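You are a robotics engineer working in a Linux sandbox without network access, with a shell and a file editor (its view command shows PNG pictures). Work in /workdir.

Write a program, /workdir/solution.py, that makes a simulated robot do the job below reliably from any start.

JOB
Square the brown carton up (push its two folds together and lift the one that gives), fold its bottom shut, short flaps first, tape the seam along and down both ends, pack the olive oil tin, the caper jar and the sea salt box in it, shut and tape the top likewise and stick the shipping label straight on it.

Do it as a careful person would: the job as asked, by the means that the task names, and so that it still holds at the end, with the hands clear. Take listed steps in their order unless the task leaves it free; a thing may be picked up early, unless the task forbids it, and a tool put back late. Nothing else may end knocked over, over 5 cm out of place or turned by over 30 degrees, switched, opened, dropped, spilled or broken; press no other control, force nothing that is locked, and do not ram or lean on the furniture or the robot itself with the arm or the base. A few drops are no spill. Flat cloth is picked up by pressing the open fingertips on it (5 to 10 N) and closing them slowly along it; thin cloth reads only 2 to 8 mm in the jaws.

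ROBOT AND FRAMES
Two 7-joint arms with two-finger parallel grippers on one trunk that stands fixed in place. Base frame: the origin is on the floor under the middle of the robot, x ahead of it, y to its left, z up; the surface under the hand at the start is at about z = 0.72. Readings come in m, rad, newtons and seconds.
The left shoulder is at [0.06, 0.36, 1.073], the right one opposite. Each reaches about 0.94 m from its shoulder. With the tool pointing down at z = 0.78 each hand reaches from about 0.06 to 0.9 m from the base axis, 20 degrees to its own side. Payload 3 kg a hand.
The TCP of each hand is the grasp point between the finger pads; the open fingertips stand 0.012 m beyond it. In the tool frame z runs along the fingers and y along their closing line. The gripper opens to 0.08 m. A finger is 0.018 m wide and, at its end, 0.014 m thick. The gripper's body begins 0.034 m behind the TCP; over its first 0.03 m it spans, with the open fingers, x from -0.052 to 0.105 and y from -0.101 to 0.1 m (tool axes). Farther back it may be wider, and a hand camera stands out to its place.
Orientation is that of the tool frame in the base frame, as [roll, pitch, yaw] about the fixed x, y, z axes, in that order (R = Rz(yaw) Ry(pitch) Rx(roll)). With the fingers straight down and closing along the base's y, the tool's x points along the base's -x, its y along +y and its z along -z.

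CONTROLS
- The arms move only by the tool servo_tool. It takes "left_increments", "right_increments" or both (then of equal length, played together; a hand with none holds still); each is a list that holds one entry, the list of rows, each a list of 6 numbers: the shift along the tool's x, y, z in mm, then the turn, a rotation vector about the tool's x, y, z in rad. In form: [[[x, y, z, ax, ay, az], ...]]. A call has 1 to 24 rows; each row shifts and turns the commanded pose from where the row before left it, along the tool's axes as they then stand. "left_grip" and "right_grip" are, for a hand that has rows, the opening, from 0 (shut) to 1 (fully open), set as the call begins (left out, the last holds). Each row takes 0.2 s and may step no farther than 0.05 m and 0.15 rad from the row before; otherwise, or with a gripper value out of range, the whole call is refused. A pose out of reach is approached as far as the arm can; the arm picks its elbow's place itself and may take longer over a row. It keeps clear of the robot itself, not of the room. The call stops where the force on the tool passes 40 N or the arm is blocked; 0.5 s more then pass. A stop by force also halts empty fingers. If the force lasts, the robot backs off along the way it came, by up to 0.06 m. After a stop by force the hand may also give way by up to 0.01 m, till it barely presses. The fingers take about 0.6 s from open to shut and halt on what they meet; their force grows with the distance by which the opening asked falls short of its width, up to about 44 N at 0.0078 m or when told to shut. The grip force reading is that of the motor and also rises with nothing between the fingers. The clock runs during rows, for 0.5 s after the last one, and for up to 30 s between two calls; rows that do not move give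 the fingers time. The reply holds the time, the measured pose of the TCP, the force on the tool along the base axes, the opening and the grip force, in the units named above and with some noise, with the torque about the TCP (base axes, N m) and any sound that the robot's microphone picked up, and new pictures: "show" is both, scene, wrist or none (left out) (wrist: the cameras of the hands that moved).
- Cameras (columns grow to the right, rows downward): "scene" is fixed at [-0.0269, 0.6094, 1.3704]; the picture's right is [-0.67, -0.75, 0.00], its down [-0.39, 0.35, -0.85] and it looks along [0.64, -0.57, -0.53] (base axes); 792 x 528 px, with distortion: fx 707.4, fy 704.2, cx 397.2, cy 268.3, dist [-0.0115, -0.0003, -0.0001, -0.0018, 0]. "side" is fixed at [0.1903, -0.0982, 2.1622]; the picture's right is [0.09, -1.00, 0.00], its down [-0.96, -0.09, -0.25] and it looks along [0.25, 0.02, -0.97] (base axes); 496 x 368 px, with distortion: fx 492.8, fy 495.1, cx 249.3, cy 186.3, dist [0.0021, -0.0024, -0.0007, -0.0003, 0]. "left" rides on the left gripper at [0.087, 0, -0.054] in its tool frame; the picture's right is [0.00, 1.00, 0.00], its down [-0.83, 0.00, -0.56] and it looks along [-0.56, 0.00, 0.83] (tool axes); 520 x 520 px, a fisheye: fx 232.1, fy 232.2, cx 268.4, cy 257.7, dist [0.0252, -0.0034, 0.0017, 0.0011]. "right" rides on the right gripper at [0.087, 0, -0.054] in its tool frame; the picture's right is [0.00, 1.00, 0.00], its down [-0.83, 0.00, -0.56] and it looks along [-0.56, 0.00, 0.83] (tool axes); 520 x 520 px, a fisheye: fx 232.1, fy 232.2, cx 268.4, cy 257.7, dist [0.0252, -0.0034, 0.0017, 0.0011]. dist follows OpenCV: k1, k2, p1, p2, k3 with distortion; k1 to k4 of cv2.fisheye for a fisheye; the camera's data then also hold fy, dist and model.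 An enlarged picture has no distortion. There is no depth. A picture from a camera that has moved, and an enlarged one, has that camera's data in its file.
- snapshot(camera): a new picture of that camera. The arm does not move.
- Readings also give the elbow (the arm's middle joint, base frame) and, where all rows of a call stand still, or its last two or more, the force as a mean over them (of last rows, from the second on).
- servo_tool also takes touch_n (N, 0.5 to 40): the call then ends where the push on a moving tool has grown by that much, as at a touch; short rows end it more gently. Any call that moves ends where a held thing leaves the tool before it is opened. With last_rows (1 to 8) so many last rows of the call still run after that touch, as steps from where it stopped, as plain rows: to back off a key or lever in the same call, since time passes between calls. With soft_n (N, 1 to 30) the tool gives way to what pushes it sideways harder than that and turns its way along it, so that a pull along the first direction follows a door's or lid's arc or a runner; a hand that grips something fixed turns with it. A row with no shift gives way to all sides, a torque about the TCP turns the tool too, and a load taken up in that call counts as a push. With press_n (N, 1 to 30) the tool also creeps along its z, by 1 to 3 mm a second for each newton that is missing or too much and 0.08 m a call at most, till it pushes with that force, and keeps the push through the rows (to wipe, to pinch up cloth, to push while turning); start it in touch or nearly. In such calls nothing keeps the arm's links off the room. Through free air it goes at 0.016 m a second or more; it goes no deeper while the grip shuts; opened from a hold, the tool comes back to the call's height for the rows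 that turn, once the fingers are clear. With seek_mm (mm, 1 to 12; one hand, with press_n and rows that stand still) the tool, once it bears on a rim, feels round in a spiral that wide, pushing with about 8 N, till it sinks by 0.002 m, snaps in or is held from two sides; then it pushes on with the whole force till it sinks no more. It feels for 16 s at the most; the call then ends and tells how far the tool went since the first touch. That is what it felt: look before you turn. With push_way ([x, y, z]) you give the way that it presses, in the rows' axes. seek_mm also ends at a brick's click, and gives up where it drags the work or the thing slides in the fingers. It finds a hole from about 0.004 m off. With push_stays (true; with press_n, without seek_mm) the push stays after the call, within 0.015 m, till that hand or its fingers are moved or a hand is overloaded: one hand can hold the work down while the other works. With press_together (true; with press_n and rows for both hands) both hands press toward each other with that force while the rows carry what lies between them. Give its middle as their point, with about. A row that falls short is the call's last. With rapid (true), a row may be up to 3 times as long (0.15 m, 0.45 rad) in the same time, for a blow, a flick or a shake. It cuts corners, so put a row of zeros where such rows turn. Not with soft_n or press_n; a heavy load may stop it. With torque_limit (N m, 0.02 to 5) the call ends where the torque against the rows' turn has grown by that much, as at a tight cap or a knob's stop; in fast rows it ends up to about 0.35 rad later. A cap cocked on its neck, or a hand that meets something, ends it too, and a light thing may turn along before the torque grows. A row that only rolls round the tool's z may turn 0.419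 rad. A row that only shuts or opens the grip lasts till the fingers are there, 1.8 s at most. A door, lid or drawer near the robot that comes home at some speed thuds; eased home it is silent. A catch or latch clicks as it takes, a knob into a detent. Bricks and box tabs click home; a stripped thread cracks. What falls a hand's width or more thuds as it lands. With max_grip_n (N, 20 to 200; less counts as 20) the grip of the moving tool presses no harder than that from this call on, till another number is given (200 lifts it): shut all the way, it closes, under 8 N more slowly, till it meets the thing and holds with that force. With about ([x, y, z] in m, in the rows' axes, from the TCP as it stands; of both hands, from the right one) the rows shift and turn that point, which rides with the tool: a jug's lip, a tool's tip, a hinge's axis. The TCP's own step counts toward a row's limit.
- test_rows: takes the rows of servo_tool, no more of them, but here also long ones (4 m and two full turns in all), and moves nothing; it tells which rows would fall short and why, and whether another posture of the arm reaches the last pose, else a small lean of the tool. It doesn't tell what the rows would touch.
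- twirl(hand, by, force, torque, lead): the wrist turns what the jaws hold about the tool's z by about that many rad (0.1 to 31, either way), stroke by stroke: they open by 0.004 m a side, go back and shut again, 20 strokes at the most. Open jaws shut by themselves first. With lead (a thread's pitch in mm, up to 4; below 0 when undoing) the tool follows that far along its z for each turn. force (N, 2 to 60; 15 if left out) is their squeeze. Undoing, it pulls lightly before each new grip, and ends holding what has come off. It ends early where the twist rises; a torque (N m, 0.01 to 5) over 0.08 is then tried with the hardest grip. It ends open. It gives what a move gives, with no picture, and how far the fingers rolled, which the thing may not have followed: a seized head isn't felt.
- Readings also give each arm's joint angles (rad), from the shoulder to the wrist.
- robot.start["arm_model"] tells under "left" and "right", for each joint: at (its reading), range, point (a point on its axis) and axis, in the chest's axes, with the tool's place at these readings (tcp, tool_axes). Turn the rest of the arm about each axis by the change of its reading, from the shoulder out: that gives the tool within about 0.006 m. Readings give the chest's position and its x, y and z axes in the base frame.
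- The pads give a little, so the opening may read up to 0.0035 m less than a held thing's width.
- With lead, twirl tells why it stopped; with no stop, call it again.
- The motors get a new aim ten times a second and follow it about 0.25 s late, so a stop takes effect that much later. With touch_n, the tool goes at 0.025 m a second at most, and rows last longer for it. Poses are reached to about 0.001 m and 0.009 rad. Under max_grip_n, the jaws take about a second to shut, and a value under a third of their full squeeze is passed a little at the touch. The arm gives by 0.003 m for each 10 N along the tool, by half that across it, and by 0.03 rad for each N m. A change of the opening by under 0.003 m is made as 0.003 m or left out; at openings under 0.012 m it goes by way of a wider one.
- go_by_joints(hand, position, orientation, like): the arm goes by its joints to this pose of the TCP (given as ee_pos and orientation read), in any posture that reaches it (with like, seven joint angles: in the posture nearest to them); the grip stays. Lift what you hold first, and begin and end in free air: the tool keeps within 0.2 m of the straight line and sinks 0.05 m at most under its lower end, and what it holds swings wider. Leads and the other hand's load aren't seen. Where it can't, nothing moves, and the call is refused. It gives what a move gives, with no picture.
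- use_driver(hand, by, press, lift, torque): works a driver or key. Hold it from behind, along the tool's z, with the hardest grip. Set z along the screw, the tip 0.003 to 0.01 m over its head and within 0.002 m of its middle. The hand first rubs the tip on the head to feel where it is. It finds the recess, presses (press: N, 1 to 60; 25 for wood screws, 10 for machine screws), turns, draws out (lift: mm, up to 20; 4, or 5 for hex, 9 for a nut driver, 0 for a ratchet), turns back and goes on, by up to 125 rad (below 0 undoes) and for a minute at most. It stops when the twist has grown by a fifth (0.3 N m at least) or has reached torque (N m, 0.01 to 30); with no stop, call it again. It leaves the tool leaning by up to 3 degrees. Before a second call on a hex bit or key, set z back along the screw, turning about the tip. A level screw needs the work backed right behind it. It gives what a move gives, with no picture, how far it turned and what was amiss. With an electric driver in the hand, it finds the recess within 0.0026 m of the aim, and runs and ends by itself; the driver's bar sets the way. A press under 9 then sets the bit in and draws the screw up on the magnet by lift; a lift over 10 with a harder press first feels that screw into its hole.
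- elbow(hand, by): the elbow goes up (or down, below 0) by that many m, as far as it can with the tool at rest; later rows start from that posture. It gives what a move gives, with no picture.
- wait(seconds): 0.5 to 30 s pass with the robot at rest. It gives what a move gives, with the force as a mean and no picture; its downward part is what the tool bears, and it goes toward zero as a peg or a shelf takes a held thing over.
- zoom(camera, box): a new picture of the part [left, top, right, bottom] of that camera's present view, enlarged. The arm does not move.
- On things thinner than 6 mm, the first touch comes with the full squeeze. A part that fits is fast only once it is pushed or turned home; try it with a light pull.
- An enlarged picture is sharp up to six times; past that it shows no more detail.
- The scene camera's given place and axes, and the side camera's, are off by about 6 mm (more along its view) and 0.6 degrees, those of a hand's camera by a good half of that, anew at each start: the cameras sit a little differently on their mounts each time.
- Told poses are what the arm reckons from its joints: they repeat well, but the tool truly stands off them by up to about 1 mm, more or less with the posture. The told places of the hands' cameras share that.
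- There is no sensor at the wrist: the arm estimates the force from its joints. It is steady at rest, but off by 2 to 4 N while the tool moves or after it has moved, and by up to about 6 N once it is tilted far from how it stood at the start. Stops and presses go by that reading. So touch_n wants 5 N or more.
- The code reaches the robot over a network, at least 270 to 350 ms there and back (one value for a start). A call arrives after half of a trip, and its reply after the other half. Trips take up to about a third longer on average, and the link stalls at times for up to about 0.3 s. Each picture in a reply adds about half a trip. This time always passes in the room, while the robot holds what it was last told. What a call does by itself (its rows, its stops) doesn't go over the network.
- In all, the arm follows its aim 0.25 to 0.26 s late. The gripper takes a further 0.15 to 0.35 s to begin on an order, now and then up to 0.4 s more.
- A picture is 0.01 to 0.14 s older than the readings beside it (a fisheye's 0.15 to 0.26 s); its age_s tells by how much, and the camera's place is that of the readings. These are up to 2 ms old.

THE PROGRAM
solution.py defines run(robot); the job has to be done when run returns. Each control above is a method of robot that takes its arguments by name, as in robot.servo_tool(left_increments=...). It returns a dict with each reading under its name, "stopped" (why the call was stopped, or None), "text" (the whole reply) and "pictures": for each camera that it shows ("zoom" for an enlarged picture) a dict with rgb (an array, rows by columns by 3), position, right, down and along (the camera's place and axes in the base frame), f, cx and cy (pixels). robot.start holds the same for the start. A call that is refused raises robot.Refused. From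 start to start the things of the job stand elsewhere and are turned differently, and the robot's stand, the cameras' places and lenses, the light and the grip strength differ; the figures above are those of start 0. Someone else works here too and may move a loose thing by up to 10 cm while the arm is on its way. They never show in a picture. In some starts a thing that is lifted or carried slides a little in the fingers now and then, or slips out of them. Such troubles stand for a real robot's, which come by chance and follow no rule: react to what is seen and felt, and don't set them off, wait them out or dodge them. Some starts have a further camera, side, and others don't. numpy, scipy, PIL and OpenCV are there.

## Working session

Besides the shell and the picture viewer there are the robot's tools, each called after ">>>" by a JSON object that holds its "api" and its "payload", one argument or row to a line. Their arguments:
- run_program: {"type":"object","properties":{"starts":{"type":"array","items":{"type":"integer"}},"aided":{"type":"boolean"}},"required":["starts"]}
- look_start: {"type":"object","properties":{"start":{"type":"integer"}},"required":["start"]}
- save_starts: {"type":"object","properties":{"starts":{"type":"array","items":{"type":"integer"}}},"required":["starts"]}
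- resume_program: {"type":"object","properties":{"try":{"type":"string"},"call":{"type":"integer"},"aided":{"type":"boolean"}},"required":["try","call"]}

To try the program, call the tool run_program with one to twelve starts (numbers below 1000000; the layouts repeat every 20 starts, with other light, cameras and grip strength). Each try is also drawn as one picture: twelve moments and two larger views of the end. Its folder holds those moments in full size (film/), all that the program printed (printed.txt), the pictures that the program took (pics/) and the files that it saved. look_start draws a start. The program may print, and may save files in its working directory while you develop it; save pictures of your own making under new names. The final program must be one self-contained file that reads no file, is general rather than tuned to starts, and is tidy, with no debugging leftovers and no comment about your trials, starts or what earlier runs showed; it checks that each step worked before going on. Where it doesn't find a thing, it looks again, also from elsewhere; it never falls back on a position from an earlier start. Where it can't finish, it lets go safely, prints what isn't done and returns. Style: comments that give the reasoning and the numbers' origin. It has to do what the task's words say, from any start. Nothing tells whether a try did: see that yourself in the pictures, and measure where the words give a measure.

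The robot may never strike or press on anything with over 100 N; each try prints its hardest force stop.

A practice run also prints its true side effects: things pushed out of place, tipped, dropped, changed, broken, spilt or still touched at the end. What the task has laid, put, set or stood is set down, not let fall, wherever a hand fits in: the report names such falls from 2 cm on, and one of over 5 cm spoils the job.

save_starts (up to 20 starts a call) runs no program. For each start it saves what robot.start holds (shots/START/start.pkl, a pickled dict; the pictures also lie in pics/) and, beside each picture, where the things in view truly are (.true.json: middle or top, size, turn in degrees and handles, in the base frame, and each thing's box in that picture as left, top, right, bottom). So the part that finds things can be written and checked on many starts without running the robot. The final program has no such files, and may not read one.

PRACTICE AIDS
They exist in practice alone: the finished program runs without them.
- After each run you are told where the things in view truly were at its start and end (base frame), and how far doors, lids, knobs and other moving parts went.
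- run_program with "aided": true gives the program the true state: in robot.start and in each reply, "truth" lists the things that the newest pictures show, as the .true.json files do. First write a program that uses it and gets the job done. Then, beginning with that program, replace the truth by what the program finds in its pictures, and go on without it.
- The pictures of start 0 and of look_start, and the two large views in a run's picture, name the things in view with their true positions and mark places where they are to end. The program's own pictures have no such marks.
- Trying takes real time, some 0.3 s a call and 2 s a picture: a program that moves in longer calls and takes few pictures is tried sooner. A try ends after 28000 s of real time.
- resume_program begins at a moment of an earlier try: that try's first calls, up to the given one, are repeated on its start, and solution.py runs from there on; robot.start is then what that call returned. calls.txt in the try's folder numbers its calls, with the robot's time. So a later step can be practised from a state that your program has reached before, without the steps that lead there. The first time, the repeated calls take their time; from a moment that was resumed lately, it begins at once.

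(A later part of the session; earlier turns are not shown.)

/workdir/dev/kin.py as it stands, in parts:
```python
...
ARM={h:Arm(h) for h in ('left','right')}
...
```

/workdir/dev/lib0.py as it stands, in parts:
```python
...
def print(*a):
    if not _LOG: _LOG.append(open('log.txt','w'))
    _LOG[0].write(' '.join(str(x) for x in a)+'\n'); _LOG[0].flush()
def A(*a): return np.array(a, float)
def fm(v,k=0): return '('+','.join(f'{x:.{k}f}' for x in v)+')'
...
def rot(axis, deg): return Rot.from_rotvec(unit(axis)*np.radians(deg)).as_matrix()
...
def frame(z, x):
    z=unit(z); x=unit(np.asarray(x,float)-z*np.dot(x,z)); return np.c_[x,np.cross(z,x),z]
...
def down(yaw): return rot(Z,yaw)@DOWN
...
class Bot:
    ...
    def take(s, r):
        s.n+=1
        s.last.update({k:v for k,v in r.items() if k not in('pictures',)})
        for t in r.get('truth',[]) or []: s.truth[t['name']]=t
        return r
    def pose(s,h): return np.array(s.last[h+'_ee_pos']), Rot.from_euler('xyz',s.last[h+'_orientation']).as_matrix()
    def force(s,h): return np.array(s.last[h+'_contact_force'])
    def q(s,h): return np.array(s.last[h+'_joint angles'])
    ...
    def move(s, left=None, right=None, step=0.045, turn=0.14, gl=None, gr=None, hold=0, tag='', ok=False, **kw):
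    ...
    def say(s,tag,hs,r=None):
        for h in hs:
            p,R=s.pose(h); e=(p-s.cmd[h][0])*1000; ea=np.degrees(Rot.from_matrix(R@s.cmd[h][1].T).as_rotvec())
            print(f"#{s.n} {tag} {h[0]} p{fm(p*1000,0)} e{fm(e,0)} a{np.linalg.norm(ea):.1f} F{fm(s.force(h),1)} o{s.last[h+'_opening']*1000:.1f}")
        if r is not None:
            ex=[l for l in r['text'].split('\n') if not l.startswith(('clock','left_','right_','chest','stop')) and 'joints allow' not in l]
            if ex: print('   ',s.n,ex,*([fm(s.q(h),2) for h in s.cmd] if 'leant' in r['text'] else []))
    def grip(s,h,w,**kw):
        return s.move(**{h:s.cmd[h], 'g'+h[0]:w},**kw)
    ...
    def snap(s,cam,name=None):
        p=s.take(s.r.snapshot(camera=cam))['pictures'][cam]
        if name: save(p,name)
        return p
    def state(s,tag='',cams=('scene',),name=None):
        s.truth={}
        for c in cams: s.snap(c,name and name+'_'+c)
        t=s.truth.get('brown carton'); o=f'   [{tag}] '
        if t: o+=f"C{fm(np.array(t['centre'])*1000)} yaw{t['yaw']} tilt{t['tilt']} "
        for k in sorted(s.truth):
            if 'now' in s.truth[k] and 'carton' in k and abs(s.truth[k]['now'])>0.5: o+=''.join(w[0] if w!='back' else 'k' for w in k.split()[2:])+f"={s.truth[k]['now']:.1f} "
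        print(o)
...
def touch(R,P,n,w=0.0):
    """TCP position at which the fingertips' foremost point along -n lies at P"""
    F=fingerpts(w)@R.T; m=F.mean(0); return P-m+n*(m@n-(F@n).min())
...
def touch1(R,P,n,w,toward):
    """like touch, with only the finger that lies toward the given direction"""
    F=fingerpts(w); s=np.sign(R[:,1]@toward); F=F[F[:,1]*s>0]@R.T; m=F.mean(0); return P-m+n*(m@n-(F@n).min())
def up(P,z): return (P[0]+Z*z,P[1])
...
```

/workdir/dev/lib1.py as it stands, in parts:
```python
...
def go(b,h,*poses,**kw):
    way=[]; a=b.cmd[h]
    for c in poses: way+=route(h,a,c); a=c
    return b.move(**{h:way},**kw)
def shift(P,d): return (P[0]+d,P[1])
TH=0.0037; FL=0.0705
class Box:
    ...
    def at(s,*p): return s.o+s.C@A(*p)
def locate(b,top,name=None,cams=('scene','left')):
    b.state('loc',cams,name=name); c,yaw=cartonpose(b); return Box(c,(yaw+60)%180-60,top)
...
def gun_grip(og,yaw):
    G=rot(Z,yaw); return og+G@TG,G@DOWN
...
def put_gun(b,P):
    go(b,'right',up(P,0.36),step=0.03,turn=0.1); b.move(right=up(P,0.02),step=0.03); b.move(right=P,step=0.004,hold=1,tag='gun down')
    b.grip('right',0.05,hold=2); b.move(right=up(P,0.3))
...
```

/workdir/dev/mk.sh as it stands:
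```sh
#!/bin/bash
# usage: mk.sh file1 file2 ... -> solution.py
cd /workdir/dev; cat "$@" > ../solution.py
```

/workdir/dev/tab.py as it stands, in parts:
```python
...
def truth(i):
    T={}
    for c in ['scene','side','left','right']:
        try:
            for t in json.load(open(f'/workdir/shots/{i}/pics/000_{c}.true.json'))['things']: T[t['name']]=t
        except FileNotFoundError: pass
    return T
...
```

View /workdir/runs/045_start5/a0.png

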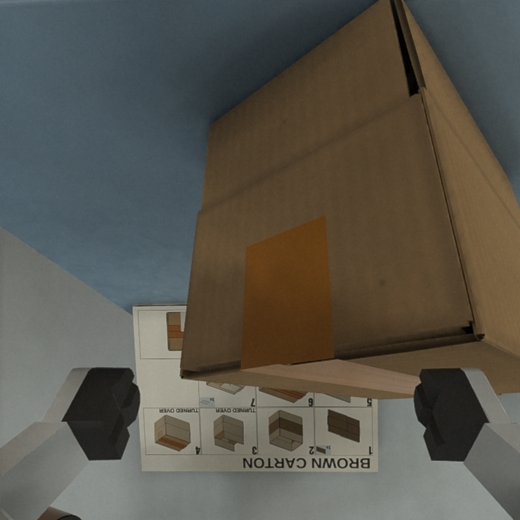

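```bash
cd /workdir/dev
cat > lib3.py <<'E'
HW=0.0505
def carry(b,hands,c0,way,**kw):
    """way: list of (centre, rotation since the start)"""
    P={h:b.cmd[h] for h in hands}
    return b.move(**{h:[(c+Q@(P[h][0]-c0),Q@P[h][1]) for c,Q in way] for h in hands},**kw)
def turnway(c0,yaw0,c1,yaw1,top):
    way=[(c0+Z*0.015,np.eye(3))]
    for t in np.linspace(0,1,15):
        c=c0+(c1-c0)*t; c[2]=top; way.append((c,rot(Z,yaw0+(yaw1-yaw0)*t)@rot(Y,90*t)@rot(Z,-yaw0)))
    return way+[(c1+Z*0.012,way[-1][1])]
def squeeze_pose(k,s,gap,lam=42):
    R=k.C@rot(Y,-45)@rot(X,-s*lam)@frame(-Z,s*Y); n=s*k.C[:,1]
    return touch(R,k.at(-0.03,s*(0.07+TH+gap),-0.04),n,0.05),R
def squeeze_turn(b,k,c1,yaw1):
    S=lambda s,g:squeeze_pose(k,s,g)
    go(b,'left',up(S(1,0.05),0.15),gl=0.05); go(b,'right',up(S(-1,0.05),0.15),gr=0.05)
    b.move(left=S(1,0.02),right=S(-1,0.02)); b.move(left=S(1,-0.004),right=S(-1,-0.004),step=0.003,hold=2,tag='squeeze')
    c0=k.at(0,0,-HW); c1=A(*c1,T+E); way=turnway(c0,k.yaw,c1,yaw1,T+0.165)
    carry(b,('left','right'),c0,way+[],step=0.012,turn=0.09,hold=1,tag='turned'); b.state('air',name='sq')
    b.move(**{h:up(b.cmd[h],-0.013) for h in b.cmd},step=0.003,hold=1,tag='down')
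    y=rot(Z,yaw1)[:,1]
    b.move(left=[shift(b.cmd['left'],y*0.025),shift(b.cmd['left'],y*0.06+Z*0.15)],right=[shift(b.cmd['right'],-y*0.025),shift(b.cmd['right'],-y*0.06+Z*0.15)])
def tip_up(b,c0,yaw0,rise,reach,c1,yaw1,az=-10):
    C=rot(Z,yaw0); R=C@rot(Z,az)@frame(X,Y); P=c0+C@A(-reach+0.016,0,rise); back=-C[:,0]
    go(b,'left',(P+back*0.08+Z*0.15,rot(C[:,1],40)@R),(P+back*0.05,R),gl=0.04,tag='pre'); b.state('pre',('left',),name='tip')
    b.move(left=(P,R),step=0.02); b.grip('left',0,hold=3,tag='pinch')
    carry(b,('left',),c0,turnway(c0,yaw0,c1,yaw1,T+0.17),step=0.015,turn=0.1,hold=1,tag='tipped'); b.state('air',('scene','left'),name='tip2')
    b.move(left=up(b.cmd['left'],-0.013),step=0.003,hold=1,tag='down'); b.grip('left',0.03,hold=1); b.move(left=up(b.cmd['left'],0.1))
def long_pose(k,s,be,inside,back=0):
    C=k.C; lean=np.interp(be,[-90,-30],[10,25]); R=C@rot(X,-s*lean)@frame(-Z,-X)
    n=C@rot(X,s*be)@(s*Y); u=C@rot(X,s*be)@Z; h=k.at(0,s*0.07,0)
    if inside: return touch1(R,h+u*0.055-n*back,-n,0.08,-s*C[:,1]),R
    n2=s*C[:,1]
    return touch1(R,h+u*FL+n*TH+n2*back-Z*0.012,n2,0.08,-s*C[:,1]),R
def splay(b,k,amax):
    S=lambda s,be,back=0:long_pose(k,s,be,True,back)
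    go(b,'left',up(S(1,0,0.02),0.1),gl=0.08); go(b,'right',shift(up(S(-1,0,0.02),0.1),-k.C[:,1]*0.1),up(S(-1,0,0.02),0.1),gr=0.08)
    b.move(left=S(1,0,0.02),right=S(-1,0,0.02),step=0.02)
    for xs in (np.arange(0,-31,-3),np.arange(-35,amax-1,-5)):
        b.move(left=[S(1,x) for x in xs],right=[S(-1,x) for x in xs],step=0.005,hold=2,tag='splay'); b.state(cams=('left','right'))
    b.move(left=[up(b.cmd['left'],0.06),up(b.cmd['left'],0.2)],right=[up(b.cmd['right'],0.06),up(b.cmd['right'],0.2)],step=0.02)
E
cat > e35.py <<'E'
def main(b):
    k=Box((0.4765,-0.196),40,0.892)
    go(b,'left',(A(0.4,0.1,1.15),down(-40)))
    P=gun_grip(A(0.463,-0.509,0.749)+rot(Z,10)@A(0.007,0,0),10); put_gun(b,P)
    k=locate(b,0.892,'a'); print(k.o,k.yaw,b.truth.get('red tape gun'))
    squeeze_turn(b,k,(0.51,-0.2),-10); b.state('end',('scene','left'),name='b'); print(b.truth['brown carton'])
    go(b,'right',(A(0.55,-0.5,1.1),down(0)))
    tip_up(b,A(0.51,-0.2,T+E),-10,0.105+TH/2,0.117,A(0.49,-0.2,T+TH+HW),0)
    k=locate(b,T+TH+2*HW,'c'); print(k.o,k.yaw); print([ (n,t.get('pivot'),t.get('top')) for n,t in b.truth.items() if 'carton' in n])
    splay(b,k,-110); b.state('end',('scene','left','right'),name='d')
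E
./mk.sh lib0.py lib1.py lib2.py lib3.py e35.py
```

```text
(no output)
```

>>> {"api": "resume_program", "payload": {
  "try": "045_start5",
  "call": 121,
  "aided": true
}}

```text
start 5: the program ran to its end; ended at 315 s after 15 calls; force stops 0; side effects: order is still touched; order back is still touched; picture: runs/046_start5/film.png
truly, at the start (base frame, m): brown carton middle [0.518, -0.125, 0.722], turned -90.0 degrees; olive oil tin middle [0.422, 0.16, 0.74], turned -38.0 degrees; brown carton inside top [0.473, -0.125, 0.793], turned -90.0 degrees; caper jar middle [0.596, 0.136, 0.753], turned -19.0 degrees; sea salt box middle [0.755, 0.088, 0.74], turned -99.0 degrees; shipping label middle [0.743, -0.045, 0.795], turned -90.0 degrees; brown carton back top flap middle [0.604, -0.265, 0.731], turned to 0.0 degrees (shut 90.0, open 0.0); brown carton back wall middle [0.518, -0.265, 0.731], turned to 178.0 degrees (shut 90.0, open 0.0); brown carton front top flap middle [0.604, -0.125, 0.722], turned to 0.0 degrees (shut 90.0, open 0.0); green lid middle [0.513, 0.265, 0.732], turned -90.0 degrees; brown carton right top flap middle [0.6, -0.3, 0.724], turned to -0.0 degrees (shut 90.0, open 0.0); brown carton left top flap middle [0.6, -0.09, 0.728], turned to 0.0 degrees (shut 90.0, open 0.0); blue lid middle [0.598, 0.265, 0.732], turned -90.0 degrees; brown carton right wall middle [0.518, -0.3, 0.724], turned to 2.0 degrees (shut 90.0, open 0.0); brown carton left wall middle [0.518, -0.09, 0.728], turned to 2.0 degrees (shut 90.0, open 0.0); black lid middle [0.428, 0.265, 0.732], turned -90.0 degrees
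truly, at the end (base frame, m): brown carton middle [0.505, -0.269, 0.863], turned 14.0 degrees; olive oil tin middle [0.422, 0.16, 0.74], turned -38.0 degrees; brown carton inside top [0.498, -0.197, 0.907], turned 14.0 degrees; caper jar middle [0.596, 0.136, 0.753], turned -19.0 degrees; sea salt box middle [0.755, 0.088, 0.74], turned -99.0 degrees; shipping label middle [0.743, -0.045, 0.795], turned -90.0 degrees; brown carton front bottom flap middle [0.508, -0.232, 0.912], turned to 90.3 degrees (shut 90.0, open 0.0); brown carton back bottom flap middle [0.497, -0.16, 0.911], turned to 90.3 degrees (shut 90.0, open 0.0); brown carton back wall middle [0.476, -0.129, 0.862], turned to 92.8 degrees (shut 90.0, open 0.0); brown carton left bottom flap middle [0.435, -0.215, 0.925], turned to 90.0 degrees (shut 90.0, open 0.0); brown carton right bottom flap middle [0.568, -0.178, 0.891], turned to 90.0 degrees (shut 90.0, open 0.0); brown carton left wall middle [0.39, -0.224, 0.888], turned to 87.3 degrees (shut 90.0, open 0.0); brown carton back top flap middle [0.457, -0.134, 0.778], turned to 0.7 degrees (shut 90.0, open 0.0); brown carton front top flap middle [0.485, -0.273, 0.779], turned to 1.3 degrees (shut 90.0, open 0.0); brown carton right wall middle [0.591, -0.173, 0.837], turned to 87.3 degrees (shut 90.0, open 0.0); brown carton left top flap middle [0.371, -0.229, 0.808], turned to 0.0 degrees (shut 90.0, open 0.0)
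truly, parts that move: brown carton back top flap turns from 90 (shut) to 0 (open) degrees: 0 at the start, 0 to 1.7 on the way, 0.7 at the end; brown carton back wall turns from 90 (shut) to 0 (open) degrees: 178 at the start, 92.7 to 178 on the way, 92.8 at the end; brown carton front top flap turns from 90 (shut) to 0 (open) degrees: 0 at the start, 0 to 1.4 on the way, 1.3 at the end; brown carton right top flap turns from 90 (shut) to 0 (open) degrees: -0 at the start, -0 to -0 on the way, -0 at the end; brown carton left top flap turns from 90 (shut) to 0 (open) degrees: 0 at the start, 0 to 0 on the way, 0 at the end; brown carton right wall turns from 90 (shut) to 0 (open) degrees: 2 at the start, 2 to 87.3 on the way, 87.3 at the end; brown carton left wall turns from 90 (shut) to 0 (open) degrees: 2 at the start, 2 to 87.3 on the way, 87.3 at the end; brown carton back bottom flap turns from 90 (shut) to 0 (open) degrees: 90.3 at the start, 90.3 to 90.3 on the way, 90.3 at the end
```

```bash
cd /workdir; dev/L 900
```

```text
/workdir/runs/046_start5
#4 gun down r p(509,-501,752) e(-0,-0,1) a0.4 F(-0.5,-0.9,-3.3) o22.1
   [loc] C(520,-253,841) yaw40.0 tilt90 kbf=90.3 kw=92.7 fbf=90.3 ftf=1.4 lbf=90.0 lw=87.3 rbf=90.0 rw=87.3 
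[ 0.4765 -0.196   0.892 ] 40.0 {'name': 'red tape gun', 'centre': [0.55, -0.476, 0.749], 'size': [0.307, 0.125, 0.058], 'yaw': 10.0, 'tilt': 0, 'foot_top_z': [0.72, 0.778], 'handles': [[0.461, -0.509, 0.749]]}
#13 squeeze l p(392,-153,857) e(-2,1,-1) a0.3 F(-3.5,2.8,-1.4) o49.9
#13 squeeze r p(506,-288,860) e(3,-4,2) a0.5 F(5.1,-7.1,1.7) o49.9
    14 ['left hand out of reach, approached as far as the arm can: row 20 (row 20: joint 3, 6 at its end (1 is at the shoulder); short by 0.005 m and 0.052 rad)']
#14 turned l p(459,-116,921) e(0,0,0) a0.0 F(-0.2,7.5,0.6) o49.9
#14 turned r p(504,-287,925) e(0,0,0) a0.0 F(0.2,-8.2,0.8) o49.9
    14 ['left hand out of reach, approached as far as the arm can: row 20 (row 20: joint 3, 6 at its end (1 is at the shoulder); short by 0.005 m and 0.052 rad)']
   [abort] C(505,-269,863) yaw14.0 tilt90 kbf=90.3 ktf=0.7 kw=92.8 fbf=90.3 ftf=1.3 lbf=90.0 lw=87.3 rbf=90.0 rw=87.3 
{'left': array([-2.29 , -0.541,  2.852,  1.972, -1.592, -0.581,  1.119]), 'right': array([-0.093,  0.11 ,  0.026,  2.375,  0.771,  1.105, -2.365])}
ABORT
```

```bash
cd /workdir; ls runs/046_start5/film; python3 - <<'E'
import cv2,glob,numpy as np
fs=sorted(glob.glob('runs/046_start5/film/*.png'))[-4:]
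ims=[cv2.resize(cv2.imread(f),(780,520)) for f in fs[:3]]+[cv2.resize(cv2.imread('runs/046_start5/z_scene.png'),(780,520))]
cv2.imwrite('/tmp/a.jpg',np.vstack([np.hstack(ims[:2]),np.hstack(ims[2:])]),[1,88])
E
```

```text
00_251s.png
01_266s.png
02_266s.png
03_283s.png
04_283s.png
05_292s.png
06_292s.png
07_308s.png
08_308s.png
09_315s.png
10_315s.png
11_315s.png
```

View /tmp/a.jpg

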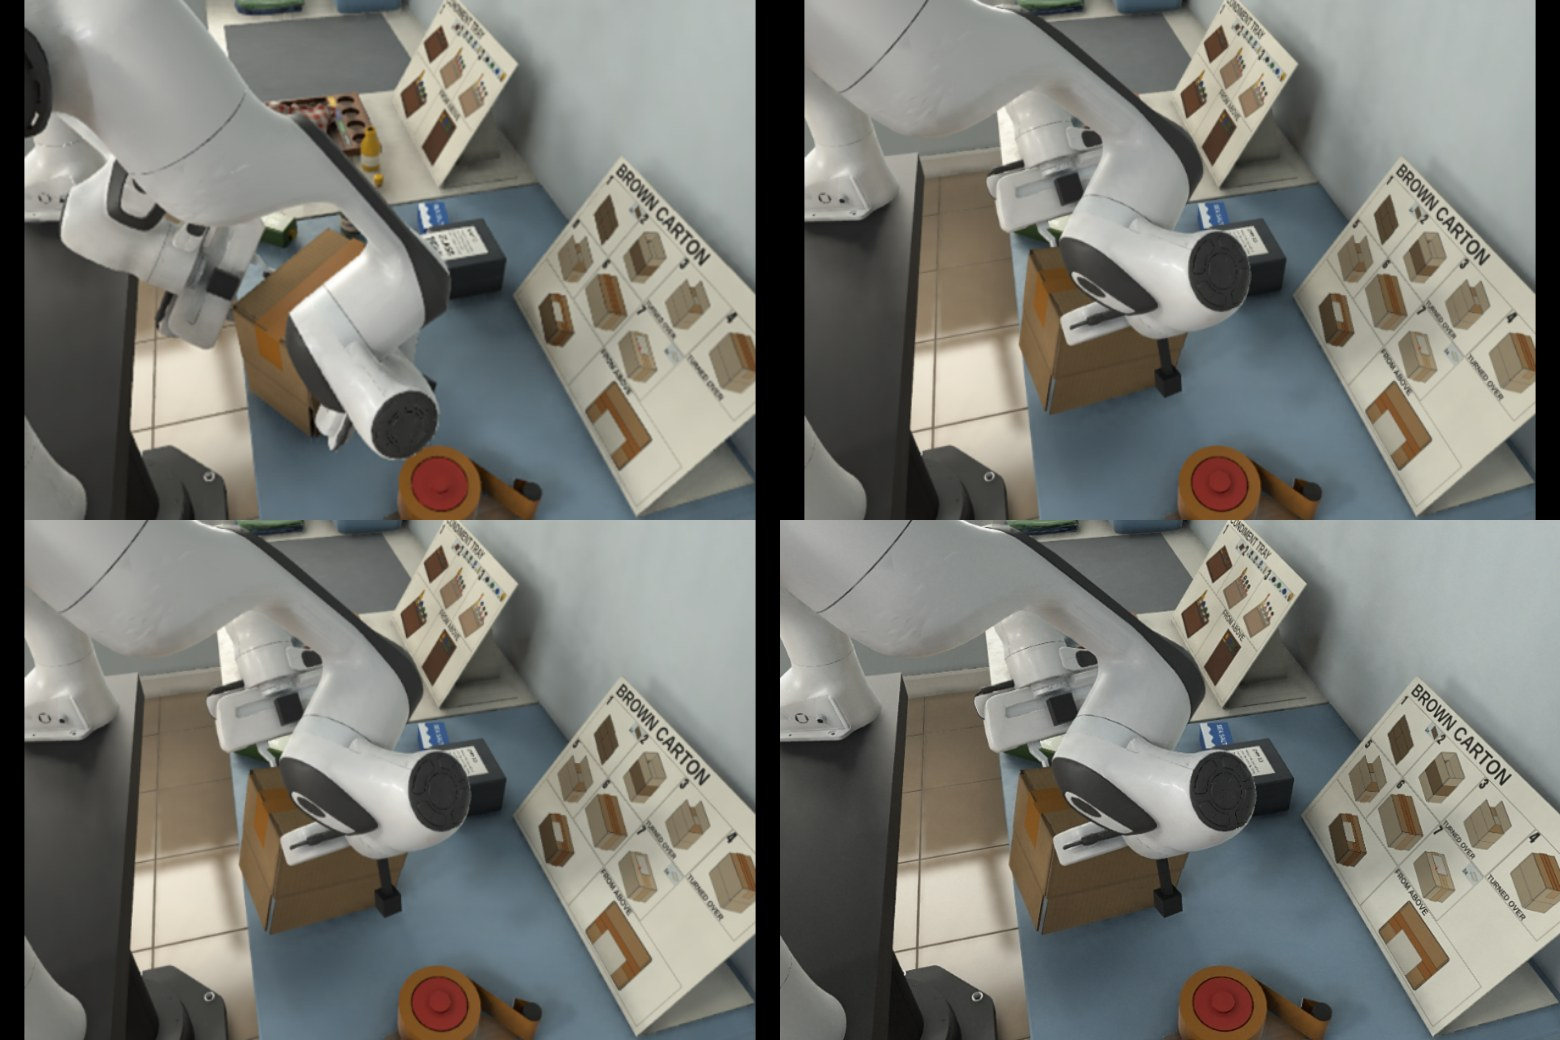

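```bash
cd /workdir/dev; python3 - <<'E'
s=open('lib0.py').read()
s=s.replace("""        s.last.update({k:v for k,v in r.items() if k not in('pictures',)})
""","""        s.last.update({k:v for k,v in r.items() if k not in('pictures',)})
        if 'left_joint angles' in r:
            with open('q.txt','a') as f: f.write(f"{s.n} L{fm(s.q('left'),2)} {fm(s.pose('left')[0],2)} R{fm(s.q('right'),2)} {fm(s.pose('right')[0],2)}\\n")
""")
s=s.replace("""    def grip(s,h,w,**kw):""","""    def joints(s,h,P,like):
        r=s.take(s.r.go_by_joints(hand=h,position=[float(v) for v in P[0]],orientation=[float(v) for v in Rot.from_matrix(P[1]).as_euler('xyz')],like=[float(v) for v in like]))
        s.cmd[h]=P; s.say('joints',[h],r); return r
    def grip(s,h,w,**kw):""")
open('lib0.py','w').write(s)
s=open('e35.py').read()
s=s.replace("    go(b,'left',(A(0.4,0.1,1.15),down(-40)))\n","    go(b,'left',(A(0.4,0.1,1.15),down(-40))); print(b.q('left'),b.q('right'))\n    b.joints('left',(A(0.45,0.15,1.15),down(-40)),[0.5,0,0,2,0,1.1,0]); print(b.q('left'))\n")
open('e35.py','w').write(s)
E
./mk.sh lib0.py lib1.py lib2.py lib3.py e35.py; python3 -c "
import kin
for h in kin.ARM: print(kin.ARM[h].lim.T, kin.ARM[h].at)"
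```

```text
[[-2.8623 -1.7279 -2.8623  0.1047 -2.8623 -0.576  -3.6477]
 [ 2.8623  1.7279  2.8623  3.0369  2.8623  3.1241  2.0769]] [ 0.0368 -0.2429  0.0806  2.386   0.0232  0.9981  0.1012]
[[-2.8623 -1.7279 -2.8623  0.1047 -2.8623 -0.576  -3.6477]
 [ 2.8623  1.7279  2.8623  3.0369  2.8623  3.1241  2.0769]] [ 0.1791  0.129   0.0972  2.0003 -0.0148  1.0133  0.2836]
```

>>> {"api": "resume_program", "payload": {
  "try": "045_start5",
  "call": 121,
  "aided": true
}}

```text
start 5: the program ran to its end; ended at 356 s after 32 calls; force stops 1, the hardest at 46 N; side effects: order back bottom is still touched; picture: runs/047_start5/film.png
truly, at the start (base frame, m): brown carton middle [0.518, -0.125, 0.722], turned -90.0 degrees; olive oil tin middle [0.422, 0.16, 0.74], turned -38.0 degrees; brown carton inside top [0.473, -0.125, 0.793], turned -90.0 degrees; caper jar middle [0.596, 0.136, 0.753], turned -19.0 degrees; sea salt box middle [0.755, 0.088, 0.74], turned -99.0 degrees; shipping label middle [0.743, -0.045, 0.795], turned -90.0 degrees; brown carton back top flap middle [0.604, -0.265, 0.731], turned to 0.0 degrees (shut 90.0, open 0.0); brown carton back wall middle [0.518, -0.265, 0.731], turned to 178.0 degrees (shut 90.0, open 0.0); brown carton front top flap middle [0.604, -0.125, 0.722], turned to 0.0 degrees (shut 90.0, open 0.0); green lid middle [0.513, 0.265, 0.732], turned -90.0 degrees; brown carton right top flap middle [0.6, -0.3, 0.724], turned to -0.0 degrees (shut 90.0, open 0.0); brown carton left top flap middle [0.6, -0.09, 0.728], turned to 0.0 degrees (shut 90.0, open 0.0); blue lid middle [0.598, 0.265, 0.732], turned -90.0 degrees; brown carton right wall middle [0.518, -0.3, 0.724], turned to 2.0 degrees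 (shut 90.0, open 0.0); brown carton left wall middle [0.518, -0.09, 0.728], turned to 2.0 degrees (shut 90.0, open 0.0); black lid middle [0.428, 0.265, 0.732], turned -90.0 degrees
truly, at the end (base frame, m): brown carton middle [0.51, -0.267, 0.844], turned -10.0 degrees; olive oil tin middle [0.422, 0.16, 0.74], turned -38.0 degrees; brown carton inside top [0.524, -0.197, 0.888], turned -10.0 degrees; caper jar middle [0.596, 0.136, 0.753], turned -19.0 degrees; sea salt box middle [0.755, 0.088, 0.74], turned -99.0 degrees; shipping label middle [0.743, -0.045, 0.795], turned -90.0 degrees; brown carton right bottom flap middle [0.597, -0.208, 0.889], turned to 90.0 degrees (shut 90.0, open 0.0); brown carton back bottom flap middle [0.536, -0.162, 0.894], turned to 90.3 degrees (shut 90.0, open 0.0); brown carton right wall middle [0.631, -0.215, 0.841], turned to 87.2 degrees (shut 90.0, open 0.0); brown carton front bottom flap middle [0.518, -0.232, 0.894], turned to 90.2 degrees (shut 90.0, open 0.0); brown carton back wall middle [0.541, -0.127, 0.844], turned to 92.8 degrees (shut 90.0, open 0.0); brown carton left bottom flap middle [0.457, -0.186, 0.892], turned to 90.0 degrees (shut 90.0, open 0.0); brown carton right top flap middle [0.629, -0.215, 0.759], turned to -0.0 degrees (shut 90.0, open 0.0); brown carton back top flap middle [0.539, -0.126, 0.758], turned to -0.6 degrees (shut 90.0, open 0.0); brown carton front top flap middle [0.509, -0.266, 0.758], turned to 1.2 degrees (shut 90.0, open 0.0); brown carton left wall middle [0.421, -0.178, 0.846], turned to 87.2 degrees (shut 90.0, open 0.0)
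truly, parts that move: brown carton back top flap turns from 90 (shut) to 0 (open) degrees: 0 at the start, -1.1 to 1.7 on the way, -0.6 at the end; brown carton back wall turns from 90 (shut) to 0 (open) degrees: 178 at the start, 92.7 to 178 on the way, 92.8 at the end; brown carton front top flap turns from 90 (shut) to 0 (open) degrees: 0 at the start, 0 to 1.8 on the way, 1.2 at the end; brown carton right top flap turns from 90 (shut) to 0 (open) degrees: -0 at the start, -0 to -0 on the way, -0 at the end; brown carton left top flap turns from 90 (shut) to 0 (open) degrees: 0 at the start, 0 to 0 on the way, 0 at the end; brown carton right wall turns from 90 (shut) to 0 (open) degrees: 2 at the start, 2 to 87.3 on the way, 87.2 at the end; brown carton left wall turns from 90 (shut) to 0 (open) degrees: 2 at the start, 2 to 87.3 on the way, 87.2 at the end; brown carton left bottom flap turns from 90 (shut) to 0 (open) degrees: 90 at the start, 90 to 90 on the way, 90 at the end
```

```bash
cd /workdir; dev/L 900; cat runs/047*/q.txt
```

```text
/workdir/runs/047_start5
[-1.192  0.881  2.183  2.239 -0.684  1.527  0.553] [-0.377  0.552 -0.031  1.417  0.92   2.541  0.785]
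#2 joints l p(450,150,1150) e(0,-0,0) a0.3 F(0.6,-1.3,0.2) o80.0
[ 0.48  -0.365  0.01   2.25   0.009  1.255 -0.213]
#5 gun down r p(508,-501,752) e(-1,-0,1) a0.2 F(-2.6,-2.0,0.6) o22.1
   [loc] C(520,-253,841) yaw40.0 tilt90 kbf=90.3 kw=92.7 fbf=90.3 ftf=1.4 lbf=90.0 lw=87.3 rbf=90.0 rw=87.3 
[ 0.4765 -0.196   0.892 ] 40.0 {'name': 'red tape gun', 'centre': [0.55, -0.475, 0.749], 'size': [0.307, 0.125, 0.058], 'yaw': 10.0, 'tilt': 0, 'foot_top_z': [0.72, 0.778], 'handles': [[0.461, -0.508, 0.749]]}
#14 squeeze l p(392,-153,857) e(-2,2,-1) a0.3 F(-3.0,3.4,1.2) o49.9
#14 squeeze r p(506,-288,861) e(3,-4,3) a0.7 F(4.0,-6.9,2.2) o49.9
#16 turned l p(543,-116,877) e(2,3,-0) a0.6 F(2.3,6.8,2.8) o49.9
#16 turned r p(513,-290,880) e(1,-3,3) a0.9 F(-0.6,-7.8,2.7) o49.9
   [air] C(509,-273,841) yaw-10.0 tilt90 kbf=90.3 kw=92.8 fbf=90.3 ftf=1.1 lbf=90.0 lw=87.3 rbf=90.0 rw=87.3 
#18 down l p(543,-116,864) e(2,4,0) a0.5 F(2.4,8.9,1.0) o49.9
#18 down r p(514,-290,875) e(2,-4,11) a1.0 F(-4.1,-7.3,26.8) o53.1
   [end] C(510,-265,841) yaw-10.0 tilt90 kbf=90.3 kw=92.8 fbf=90.2 lbf=90.0 lw=87.2 rbf=89.9 rw=87.3 
{'name': 'brown carton', 'centre': [0.51, -0.265, 0.841], 'size': [0.21, 0.101, 0.004], 'yaw': -10.0, 'tilt': 90, 'foot_top_z': [0.791, 0.892]}
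#23 pre l p(361,-174,935) e(-0,0,-0) a0.2 F(0.7,-3.9,-0.3) o40.0
   [pre] C(510,-265,841) yaw-10.0 tilt90 kbf=90.3 kw=92.8 fbf=90.2 lbf=90.0 lw=87.2 rbf=89.9 rw=87.3 
#26 pinch l p(410,-182,935) e(-1,0,-0) a0.2 F(0.4,-3.6,0.4) o0.0
#28 tipped l p(596,-202,907) e(-0,-2,20) a0.6 F(-5.4,-0.4,30.3) o0.0
   [air] C(511,-267,842) yaw-10.0 tilt90 kbf=90.3 ktf=-1.1 kw=92.8 fbf=90.2 ftf=1.8 lbf=90.0 lw=87.2 rbf=90.0 rw=87.2 
  STOP stopped in row 4 (left hand): the force on the tool passed its limit at 46 N (the readings are 
#31 down l p(598,-203,908) e(0,0,0) a0.0 F(0.3,-2.1,4.7) o7.0
   [abort] C(510,-267,844) yaw-10.0 tilt90 kbf=90.3 ktf=-0.6 kw=92.8 fbf=90.2 ftf=1.2 lbf=90.0 lw=87.2 rbf=90.0 rw=87.2 
{'left': array([-1.911, -0.977,  2.443,  1.22 ,  0.799,  1.061, -1.141])}
ABORT
0 L(0.53,0.74,0.85,1.74,-1.27,1.09,1.92) (0.35,-0.27,0.91) R(-0.38,0.55,-0.03,1.42,0.92,2.54,0.78) (0.55,-0.40,1.16)
1 L(-1.19,0.88,2.18,2.24,-0.68,1.53,0.55) (0.40,0.10,1.15) R(-0.38,0.55,-0.03,1.42,0.92,2.54,0.79) (0.55,-0.40,1.16)
2 L(0.48,-0.36,0.01,2.25,0.01,1.25,-0.21) (0.45,0.15,1.15) R(-0.38,0.55,-0.03,1.42,0.92,2.54,0.79) (0.55,-0.40,1.16)
3 L(0.48,-0.36,0.01,2.25,0.01,1.26,-0.21) (0.45,0.15,1.15) R(-0.31,-0.26,0.01,2.25,-0.01,1.16,-0.47) (0.51,-0.50,1.11)
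4 L(0.48,-0.36,0.01,2.25,0.01,1.25,-0.21) (0.45,0.15,1.15) R(-0.32,0.42,0.01,2.46,-0.03,0.26,-0.46) (0.51,-0.50,0.77)
5 L(0.48,-0.36,0.01,2.25,0.01,1.25,-0.21) (0.45,0.15,1.15) R(-0.33,0.48,0.01,2.45,-0.03,0.21,-0.46) (0.51,-0.50,0.75)
6 L(0.48,-0.36,0.01,2.25,0.01,1.25,-0.21) (0.45,0.15,1.15) R(-0.32,0.48,0.01,2.45,-0.03,0.21,-0.46) (0.51,-0.50,0.75)
7 L(0.48,-0.36,0.01,2.25,0.01,1.26,-0.21) (0.45,0.15,1.15) R(-0.33,-0.21,0.02,2.36,0.01,0.99,-0.48) (0.51,-0.50,1.05)
10 L(0.02,0.04,1.14,2.38,-1.61,0.79,1.23) (0.36,-0.11,1.01) R(-0.33,-0.21,0.02,2.35,0.01,0.99,-0.48) (0.51,-0.50,1.05)
11 L(0.02,0.04,1.14,2.38,-1.61,0.79,1.23) (0.36,-0.11,1.01) R(-0.12,0.02,-0.14,2.29,0.90,1.32,-3.04) (0.53,-0.34,1.01)
12 L(0.02,0.04,1.14,2.38,-1.61,0.79,1.23) (0.36,-0.11,1.01) R(-0.12,0.07,-0.14,2.28,0.99,1.38,-3.36) (0.54,-0.33,1.01)
13 L(0.30,0.63,0.88,2.25,-2.04,1.16,1.44) (0.38,-0.14,0.86) R(-0.10,0.35,-0.08,2.33,1.15,1.19,-3.64) (0.52,-0.30,0.86)
14 L(0.33,0.67,0.86,2.18,-2.05,1.16,1.40) (0.39,-0.15,0.86) R(-0.14,0.31,-0.02,2.39,1.17,1.15,-3.64) (0.51,-0.29,0.86)
15 L(-0.52,1.21,1.29,2.09,-0.91,0.45,-0.23) (0.49,-0.11,0.93) R(-0.05,0.16,-0.03,2.30,0.73,1.22,-2.10) (0.51,-0.29,0.93)
16 L(-0.28,1.46,1.29,1.47,-0.36,1.16,-0.66) (0.54,-0.12,0.88) R(-0.08,0.41,-0.06,2.14,0.79,1.41,-1.69) (0.51,-0.29,0.88)
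18 L(-0.27,1.46,1.26,1.46,-0.34,1.15,-0.69) (0.54,-0.12,0.86) R(-0.09,0.44,-0.06,2.12,0.80,1.43,-1.70) (0.51,-0.29,0.87)
19 L(-0.46,1.28,1.43,1.57,-0.25,1.30,-0.59) (0.55,-0.06,1.01) R(-0.16,0.17,-0.12,2.10,0.68,1.69,-1.58) (0.50,-0.35,1.02)
22 L(-0.46,1.28,1.43,1.57,-0.24,1.30,-0.59) (0.55,-0.06,1.01) R(-0.17,-0.13,-0.11,2.14,-0.01,1.14,-0.27) (0.55,-0.50,1.10)
23 L(-0.92,-0.72,2.18,2.22,-1.89,0.88,1.38) (0.36,-0.17,0.94) R(-0.17,-0.13,-0.11,2.14,-0.01,1.14,-0.27) (0.55,-0.50,1.10)
25 L(-1.03,-0.79,2.17,2.12,-1.96,0.81,1.43) (0.41,-0.18,0.94) R(-0.17,-0.13,-0.11,2.14,-0.01,1.14,-0.27) (0.55,-0.50,1.10)
26 L(-1.03,-0.79,2.17,2.12,-1.96,0.81,1.43) (0.41,-0.18,0.94) R(-0.17,-0.13,-0.11,2.14,-0.01,1.14,-0.27) (0.55,-0.50,1.10)
27 L(-1.89,-0.46,2.73,1.76,-0.16,0.49,-0.62) (0.54,-0.20,1.03) R(-0.17,-0.13,-0.11,2.14,-0.01,1.14,-0.27) (0.55,-0.50,1.10)
28 L(-1.92,-0.97,2.45,1.22,0.79,1.06,-1.14) (0.60,-0.20,0.91) R(-0.17,-0.13,-0.11,2.14,-0.01,1.14,-0.27) (0.55,-0.50,1.10)
31 L(-1.91,-0.98,2.44,1.22,0.80,1.06,-1.14) (0.60,-0.20,0.91) R(-0.17,-0.13,-0.11,2.14,-0.01,1.14,-0.27) (0.55,-0.50,1.10)
```

```bash
cd /workdir/dev; cat ../runs/014_start5/log.txt | cut -c1-150 | head -20; cat > e36.py <<'E'
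def main(b):
    k=Box((0.4765,-0.196),40,0.892)
    go(b,'left',(A(0.4,0.1,1.15),down(-40))); b.joints('left',(A(0.45,0.15,1.15),down(-40)),[0.5,0,0,2,0,1.1,0])
    P=gun_grip(A(0.463,-0.509,0.749)+rot(Z,10)@A(0.007,0,0),10); put_gun(b,P)
    def S(s,gap,z=0,lam=42,w=0.05):
        R=k.C@rot(X,-s*lam)@frame(-Z,s*Y); n=s*k.C[:,1]
        return touch(R,k.at(-0.03,s*(0.07+TH+gap),-0.045+z),n,w),R
    def st(tag):
        b.state(tag,('left',)); print('      ',[(n[13:],t['centre']) for n,t in b.truth.items() if n in('brown carton left wall','brown carton right wall','brown carton left bottom flap','brown carton right bottom flap')])
    go(b,'left',up(S(1,0.05),0.15),gl=0.05); go(b,'right',up(S(-1,0.05),0.15),gr=0.05)
    b.move(left=S(1,0.02),right=S(-1,0.02)); b.move(left=S(1,0.004),right=S(-1,0.004),step=0.004,hold=3,tag='free')
    for g in (-0.004,-0.010):
        b.move(left=S(1,g),right=S(-1,g),step=0.003,hold=3,tag='squeeze'); st('sq')
        b.move(left=S(1,g,0.025),right=S(-1,g,0.025),step=0.012,hold=2,tag='lift'); st('lift')
        b.take(b.r.wait(seconds=3)); st('wait')
        b.move(left=S(1,g,0.01),right=S(-1,g,0.01),step=0.012,hold=2,tag='down'); st('down')
        b.move(left=S(1,0.004,0.01),right=S(-1,0.004,0.01),step=0.004); b.move(left=S(1,0.004),right=S(-1,0.004))
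    b.state('x',('scene','left','right'),name='a')
E
./mk.sh lib0.py lib1.py lib2.py lib3.py e36.py
```

```text
#3 pre l p(368,-250,846) e(-0,0,-0) a0.4 F(1.9,-4.0,0.4) o40.0
   [pre] C(518,-193,722) yaw-90.0 tilt0 kw=121.2 lw=58.8 rw=58.8 
#6 at l p(419,-248,846) e(1,2,0) a0.3 F(1.2,-3.6,0.3) o40.0
#7 grip l p(418,-249,846) e(0,1,-0) a0.2 F(1.5,-3.4,0.1) o3.2
   [grip] C(517,-195,722) yaw-90.0 tilt0 kw=120.3 lw=59.7 rw=59.7 
#9 lift l p(418,-229,926) e(0,1,0) a0.1 F(2.6,-1.8,0.1) o3.2
   [lift] C(515,-190,794) yaw-90.0 tilt1 kbf=0.9 kw=113.7 lw=66.3 rw=66.3 
#11 tip l p(550,-199,1000) e(-0,1,-0) a0.4 F(1.4,0.0,0.1) o3.2
   [tip] C(423,-152,895) yaw-90.0 tilt88 kbf=-2.1 kw=117.0 lw=63.0 rw=63.0 
#13 yaw l p(500,-129,970) e(-0,1,0) a0.4 F(2.4,-2.6,0.5) o3.2
   [yaw] C(452,-255,866) yaw0.0 tilt88 kbf=-2.1 kw=116.9 lw=63.1 rw=63.1 
#15 set l p(500,-129,941) e(0,1,1) a0.3 F(1.2,-3.1,3.1) o3.2
   [set] C(452,-257,841) yaw0.0 tilt90 kw=117.0 lw=63.0 rw=63.0 
#17 open l p(500,-129,940) e(0,1,-0) a0.2 F(0.1,-3.6,1.0) o30.4
   [open] C(452,-257,841) yaw0.0 tilt90 kw=117.1 lw=62.9 rw=62.9 
{'brown carton': {'name': 'brown carton', 'centre': [0.452, -0.257, 0.841], 'size': [0.21, 0.101, 0.004], 'yaw': 0.0, 'tilt': 90, 'foot_top_z': [0.791
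```

>>> {"api": "resume_program", "payload": {
  "try": "045_start5",
  "call": 121,
  "aided": true
}}

```text
start 5: the program ran to its end; ended at 340 s after 34 calls; force stops 0; side effects: none; picture: runs/048_start5/film.png
truly, at the start (base frame, m): brown carton middle [0.518, -0.125, 0.722], turned -90.0 degrees; olive oil tin middle [0.422, 0.16, 0.74], turned -38.0 degrees; brown carton inside top [0.473, -0.125, 0.793], turned -90.0 degrees; caper jar middle [0.596, 0.136, 0.753], turned -19.0 degrees; sea salt box middle [0.755, 0.088, 0.74], turned -99.0 degrees; shipping label middle [0.743, -0.045, 0.795], turned -90.0 degrees; brown carton back top flap middle [0.604, -0.265, 0.731], turned to 0.0 degrees (shut 90.0, open 0.0); brown carton back wall middle [0.518, -0.265, 0.731], turned to 178.0 degrees (shut 90.0, open 0.0); brown carton front top flap middle [0.604, -0.125, 0.722], turned to 0.0 degrees (shut 90.0, open 0.0); green lid middle [0.513, 0.265, 0.732], turned -90.0 degrees; brown carton right top flap middle [0.6, -0.3, 0.724], turned to -0.0 degrees (shut 90.0, open 0.0); brown carton left top flap middle [0.6, -0.09, 0.728], turned to 0.0 degrees (shut 90.0, open 0.0); blue lid middle [0.598, 0.265, 0.732], turned -90.0 degrees; brown carton right wall middle [0.518, -0.3, 0.724], turned to 2.0 degrees (shut 90.0, open 0.0); brown carton left wall middle [0.518, -0.09, 0.728], turned to 2.0 degrees (shut 90.0, open 0.0); black lid middle [0.428, 0.265, 0.732], turned -90.0 degrees
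truly, at the end (base frame, m): brown carton middle [0.52, -0.253, 0.841], turned 40.0 degrees; olive oil tin middle [0.422, 0.16, 0.74], turned -38.0 degrees; brown carton inside top [0.474, -0.198, 0.886], turned 40.0 degrees; caper jar middle [0.596, 0.136, 0.753], turned -19.0 degrees; sea salt box middle [0.755, 0.088, 0.74], turned -99.0 degrees; shipping label middle [0.743, -0.045, 0.795], turned -90.0 degrees; brown carton back wall middle [0.433, -0.139, 0.841], turned to 92.7 degrees (shut 90.0, open 0.0); brown carton front bottom flap middle [0.497, -0.226, 0.892], turned to 90.2 degrees (shut 90.0, open 0.0); brown carton back bottom flap middle [0.456, -0.166, 0.892], turned to 90.3 degrees (shut 90.0, open 0.0); brown carton left bottom flap middle [0.423, -0.243, 0.888], turned to 89.9 degrees (shut 90.0, open 0.0); brown carton front top flap middle [0.52, -0.253, 0.755], turned to 1.3 degrees (shut 90.0, open 0.0); brown carton back top flap middle [0.434, -0.139, 0.755], turned to 0.3 degrees (shut 90.0, open 0.0); brown carton left wall middle [0.394, -0.264, 0.841], turned to 87.3 degrees (shut 90.0, open 0.0); brown carton right bottom flap middle [0.531, -0.149, 0.888], turned to 89.9 degrees (shut 90.0, open 0.0); brown carton left top flap middle [0.394, -0.264, 0.759], turned to 0.0 degrees (shut 90.0, open 0.0); brown carton right wall middle [0.559, -0.128, 0.841], turned to 87.3 degrees (shut 90.0, open 0.0)
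truly, parts that move: brown carton back top flap turns from 90 (shut) to 0 (open) degrees: 0 at the start, 0 to 1.7 on the way, 0.3 at the end; brown carton back wall turns from 90 (shut) to 0 (open) degrees: 178 at the start, 92.7 to 178 on the way, 92.7 at the end; brown carton front top flap turns from 90 (shut) to 0 (open) degrees: 0 at the start, 0 to 1.4 on the way, 1.3 at the end; brown carton right top flap turns from 90 (shut) to 0 (open) degrees: -0 at the start, -0 to -0 on the way, -0 at the end; brown carton left top flap turns from 90 (shut) to 0 (open) degrees: 0 at the start, 0 to 0 on the way, 0 at the end; brown carton right wall turns from 90 (shut) to 0 (open) degrees: 2 at the start, 2 to 87.3 on the way, 87.3 at the end; brown carton left wall turns from 90 (shut) to 0 (open) degrees: 2 at the start, 2 to 87.3 on the way, 87.3 at the end; brown carton left bottom flap turns from 90 (shut) to 0 (open) degrees: 90 at the start, 89.9 to 90 on the way, 89.9 at the end
```

```bash
cd /workdir; dev/L 300
```

```text
/workdir/runs/048_start5
#2 joints l p(450,150,1150) e(0,0,0) a0.3 F(1.1,-1.2,0.9) o80.0
#5 gun down r p(508,-501,752) e(-1,-0,1) a0.3 F(-2.3,-1.6,-2.4) o22.1
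#11 free l p(394,-145,857) e(-0,-0,1) a0.3 F(2.3,-2.7,0.4) o49.9
#11 free r p(514,-286,857) e(1,0,1) a0.5 F(-0.1,0.1,3.6) o49.9
#12 squeeze l p(398,-148,855) e(-2,3,-1) a0.4 F(-4.9,4.7,0.9) o49.9
#12 squeeze r p(511,-283,858) e(4,-3,2) a0.6 F(6.0,-6.4,0.9) o49.9
   [sq] C(520,-254,841) yaw40.0 tilt90 kbf=90.3 ktf=1.3 kw=92.7 fbf=90.3 ftf=1.4 lbf=90.0 lw=87.3 rbf=90.0 rw=87.3 
       [('left bottom flap', [0.423, -0.243, 0.888]), ('left wall', [0.395, -0.265, 0.841]), ('right bottom flap', [0.531, -0.15, 0.888]), ('right wall', [0.559, -0.128, 0.841])]
#14 lift l p(397,-148,881) e(-2,2,-0) a0.5 F(-4.1,4.8,-0.3) o49.9
#14 lift r p(511,-283,882) e(4,-3,1) a0.5 F(5.5,-8.8,2.4) o49.9
   [lift] C(520,-254,842) yaw40.0 tilt90 kbf=90.3 ktf=1.1 kw=92.7 fbf=90.3 ftf=1.4 lbf=90.0 lw=87.3 rbf=90.0 rw=87.3 
       [('left bottom flap', [0.423, -0.243, 0.888]), ('left wall', [0.395, -0.265, 0.842]), ('right bottom flap', [0.531, -0.15, 0.888]), ('right wall', [0.559, -0.129, 0.842])]
   [wait] C(520,-254,842) yaw40.0 tilt90 kbf=90.3 ktf=1.1 kw=92.8 fbf=90.3 ftf=1.4 lbf=90.0 lw=87.3 rbf=90.0 rw=87.3 
       [('left bottom flap', [0.423, -0.243, 0.888]), ('left wall', [0.395, -0.265, 0.842]), ('right bottom flap', [0.531, -0.15, 0.888]), ('right wall', [0.559, -0.129, 0.842])]
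#18 down l p(398,-148,865) e(-1,2,-1) a0.5 F(-5.0,5.7,0.4) o49.9
#18 down r p(512,-284,868) e(4,-4,2) a0.6 F(7.4,-8.5,1.7) o49.9
   [down] C(521,-254,842) yaw40.0 tilt90 kbf=90.3 ktf=1.1 kw=92.8 fbf=90.3 ftf=1.4 lbf=90.0 lw=87.3 rbf=90.0 rw=87.3 
       [('left bottom flap', [0.423, -0.243, 0.888]), ('left wall', [0.395, -0.265, 0.842]), ('right bottom flap', [0.531, -0.15, 0.888]), ('right wall', [0.56, -0.129, 0.842])]
#22 squeeze l p(398,-150,854) e(-5,6,-1) a0.8 F(-13.3,15.8,-0.7) o49.9
#22 squeeze r p(512,-284,860) e(8,-9,4) a1.1 F(16.5,-18.4,2.7) o49.9
   [sq] C(521,-255,845) yaw39.0 tilt91 kbf=90.3 kw=92.8 fbf=90.2 ftf=1.3 lbf=90.0 lw=87.3 rbf=90.0 rw=87.3 
       [('left bottom flap', [0.423, -0.244, 0.89]), ('left wall', [0.395, -0.266, 0.843]), ('right bottom flap', [0.531, -0.151, 0.89]), ('right wall', [0.561, -0.13, 0.843])]
#24 lift l p(398,-150,879) e(-5,6,-2) a0.8 F(-14.3,16.5,-0.9) o49.9
#24 lift r p(511,-285,885) e(7,-9,4) a1.1 F(16.9,-19.2,2.6) o49.9
   [lift] C(521,-256,844) yaw39.0 tilt91 kbf=90.3 kw=92.8 fbf=90.2 ftf=1.3 lbf=89.9 lw=87.3 rbf=90.0 rw=87.3 
       [('left bottom flap', [0.424, -0.244, 0.89]), ('left wall', [0.396, -0.266, 0.843]), ('right bottom flap', [0.532, -0.151, 0.89]), ('right wall', [0.561, -0.13, 0.843])]
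   [wait] C(521,-256,844) yaw39.0 tilt91 kbf=90.3 kw=92.8 fbf=90.2 ftf=1.3 lbf=89.9 lw=87.3 rbf=89.9 rw=87.3 
       [('left bottom flap', [0.424, -0.244, 0.89]), ('left wall', [0.396, -0.266, 0.843]), ('right bottom flap', [0.532, -0.151, 0.89]), ('right wall', [0.561, -0.13, 0.843])]
#28 down l p(398,-150,865) e(-5,6,-1) a0.8 F(-12.9,16.5,0.0) o49.9
#28 down r p(511,-284,870) e(7,-9,4) a1.0 F(15.6,-17.8,1.7) o49.9
   [down] C(521,-256,845) yaw39.0 tilt91 kbf=90.3 kw=92.8 fbf=90.2 ftf=1.3 lbf=89.9 lw=87.3 rbf=89.9 rw=87.3 
       [('left bottom flap', [0.424, -0.244, 0.89]), ('left wall', [0.396, -0.266, 0.843]), ('right bottom flap', [0.532, -0.151, 0.89]), ('right wall', [0.561, -0.13, 0.843])]
   [x] C(520,-253,841) yaw40.0 tilt90 kbf=90.3 kw=92.7 fbf=90.2 ftf=1.3 lbf=89.9 lw=87.3 rbf=89.9 rw=87.3 
```

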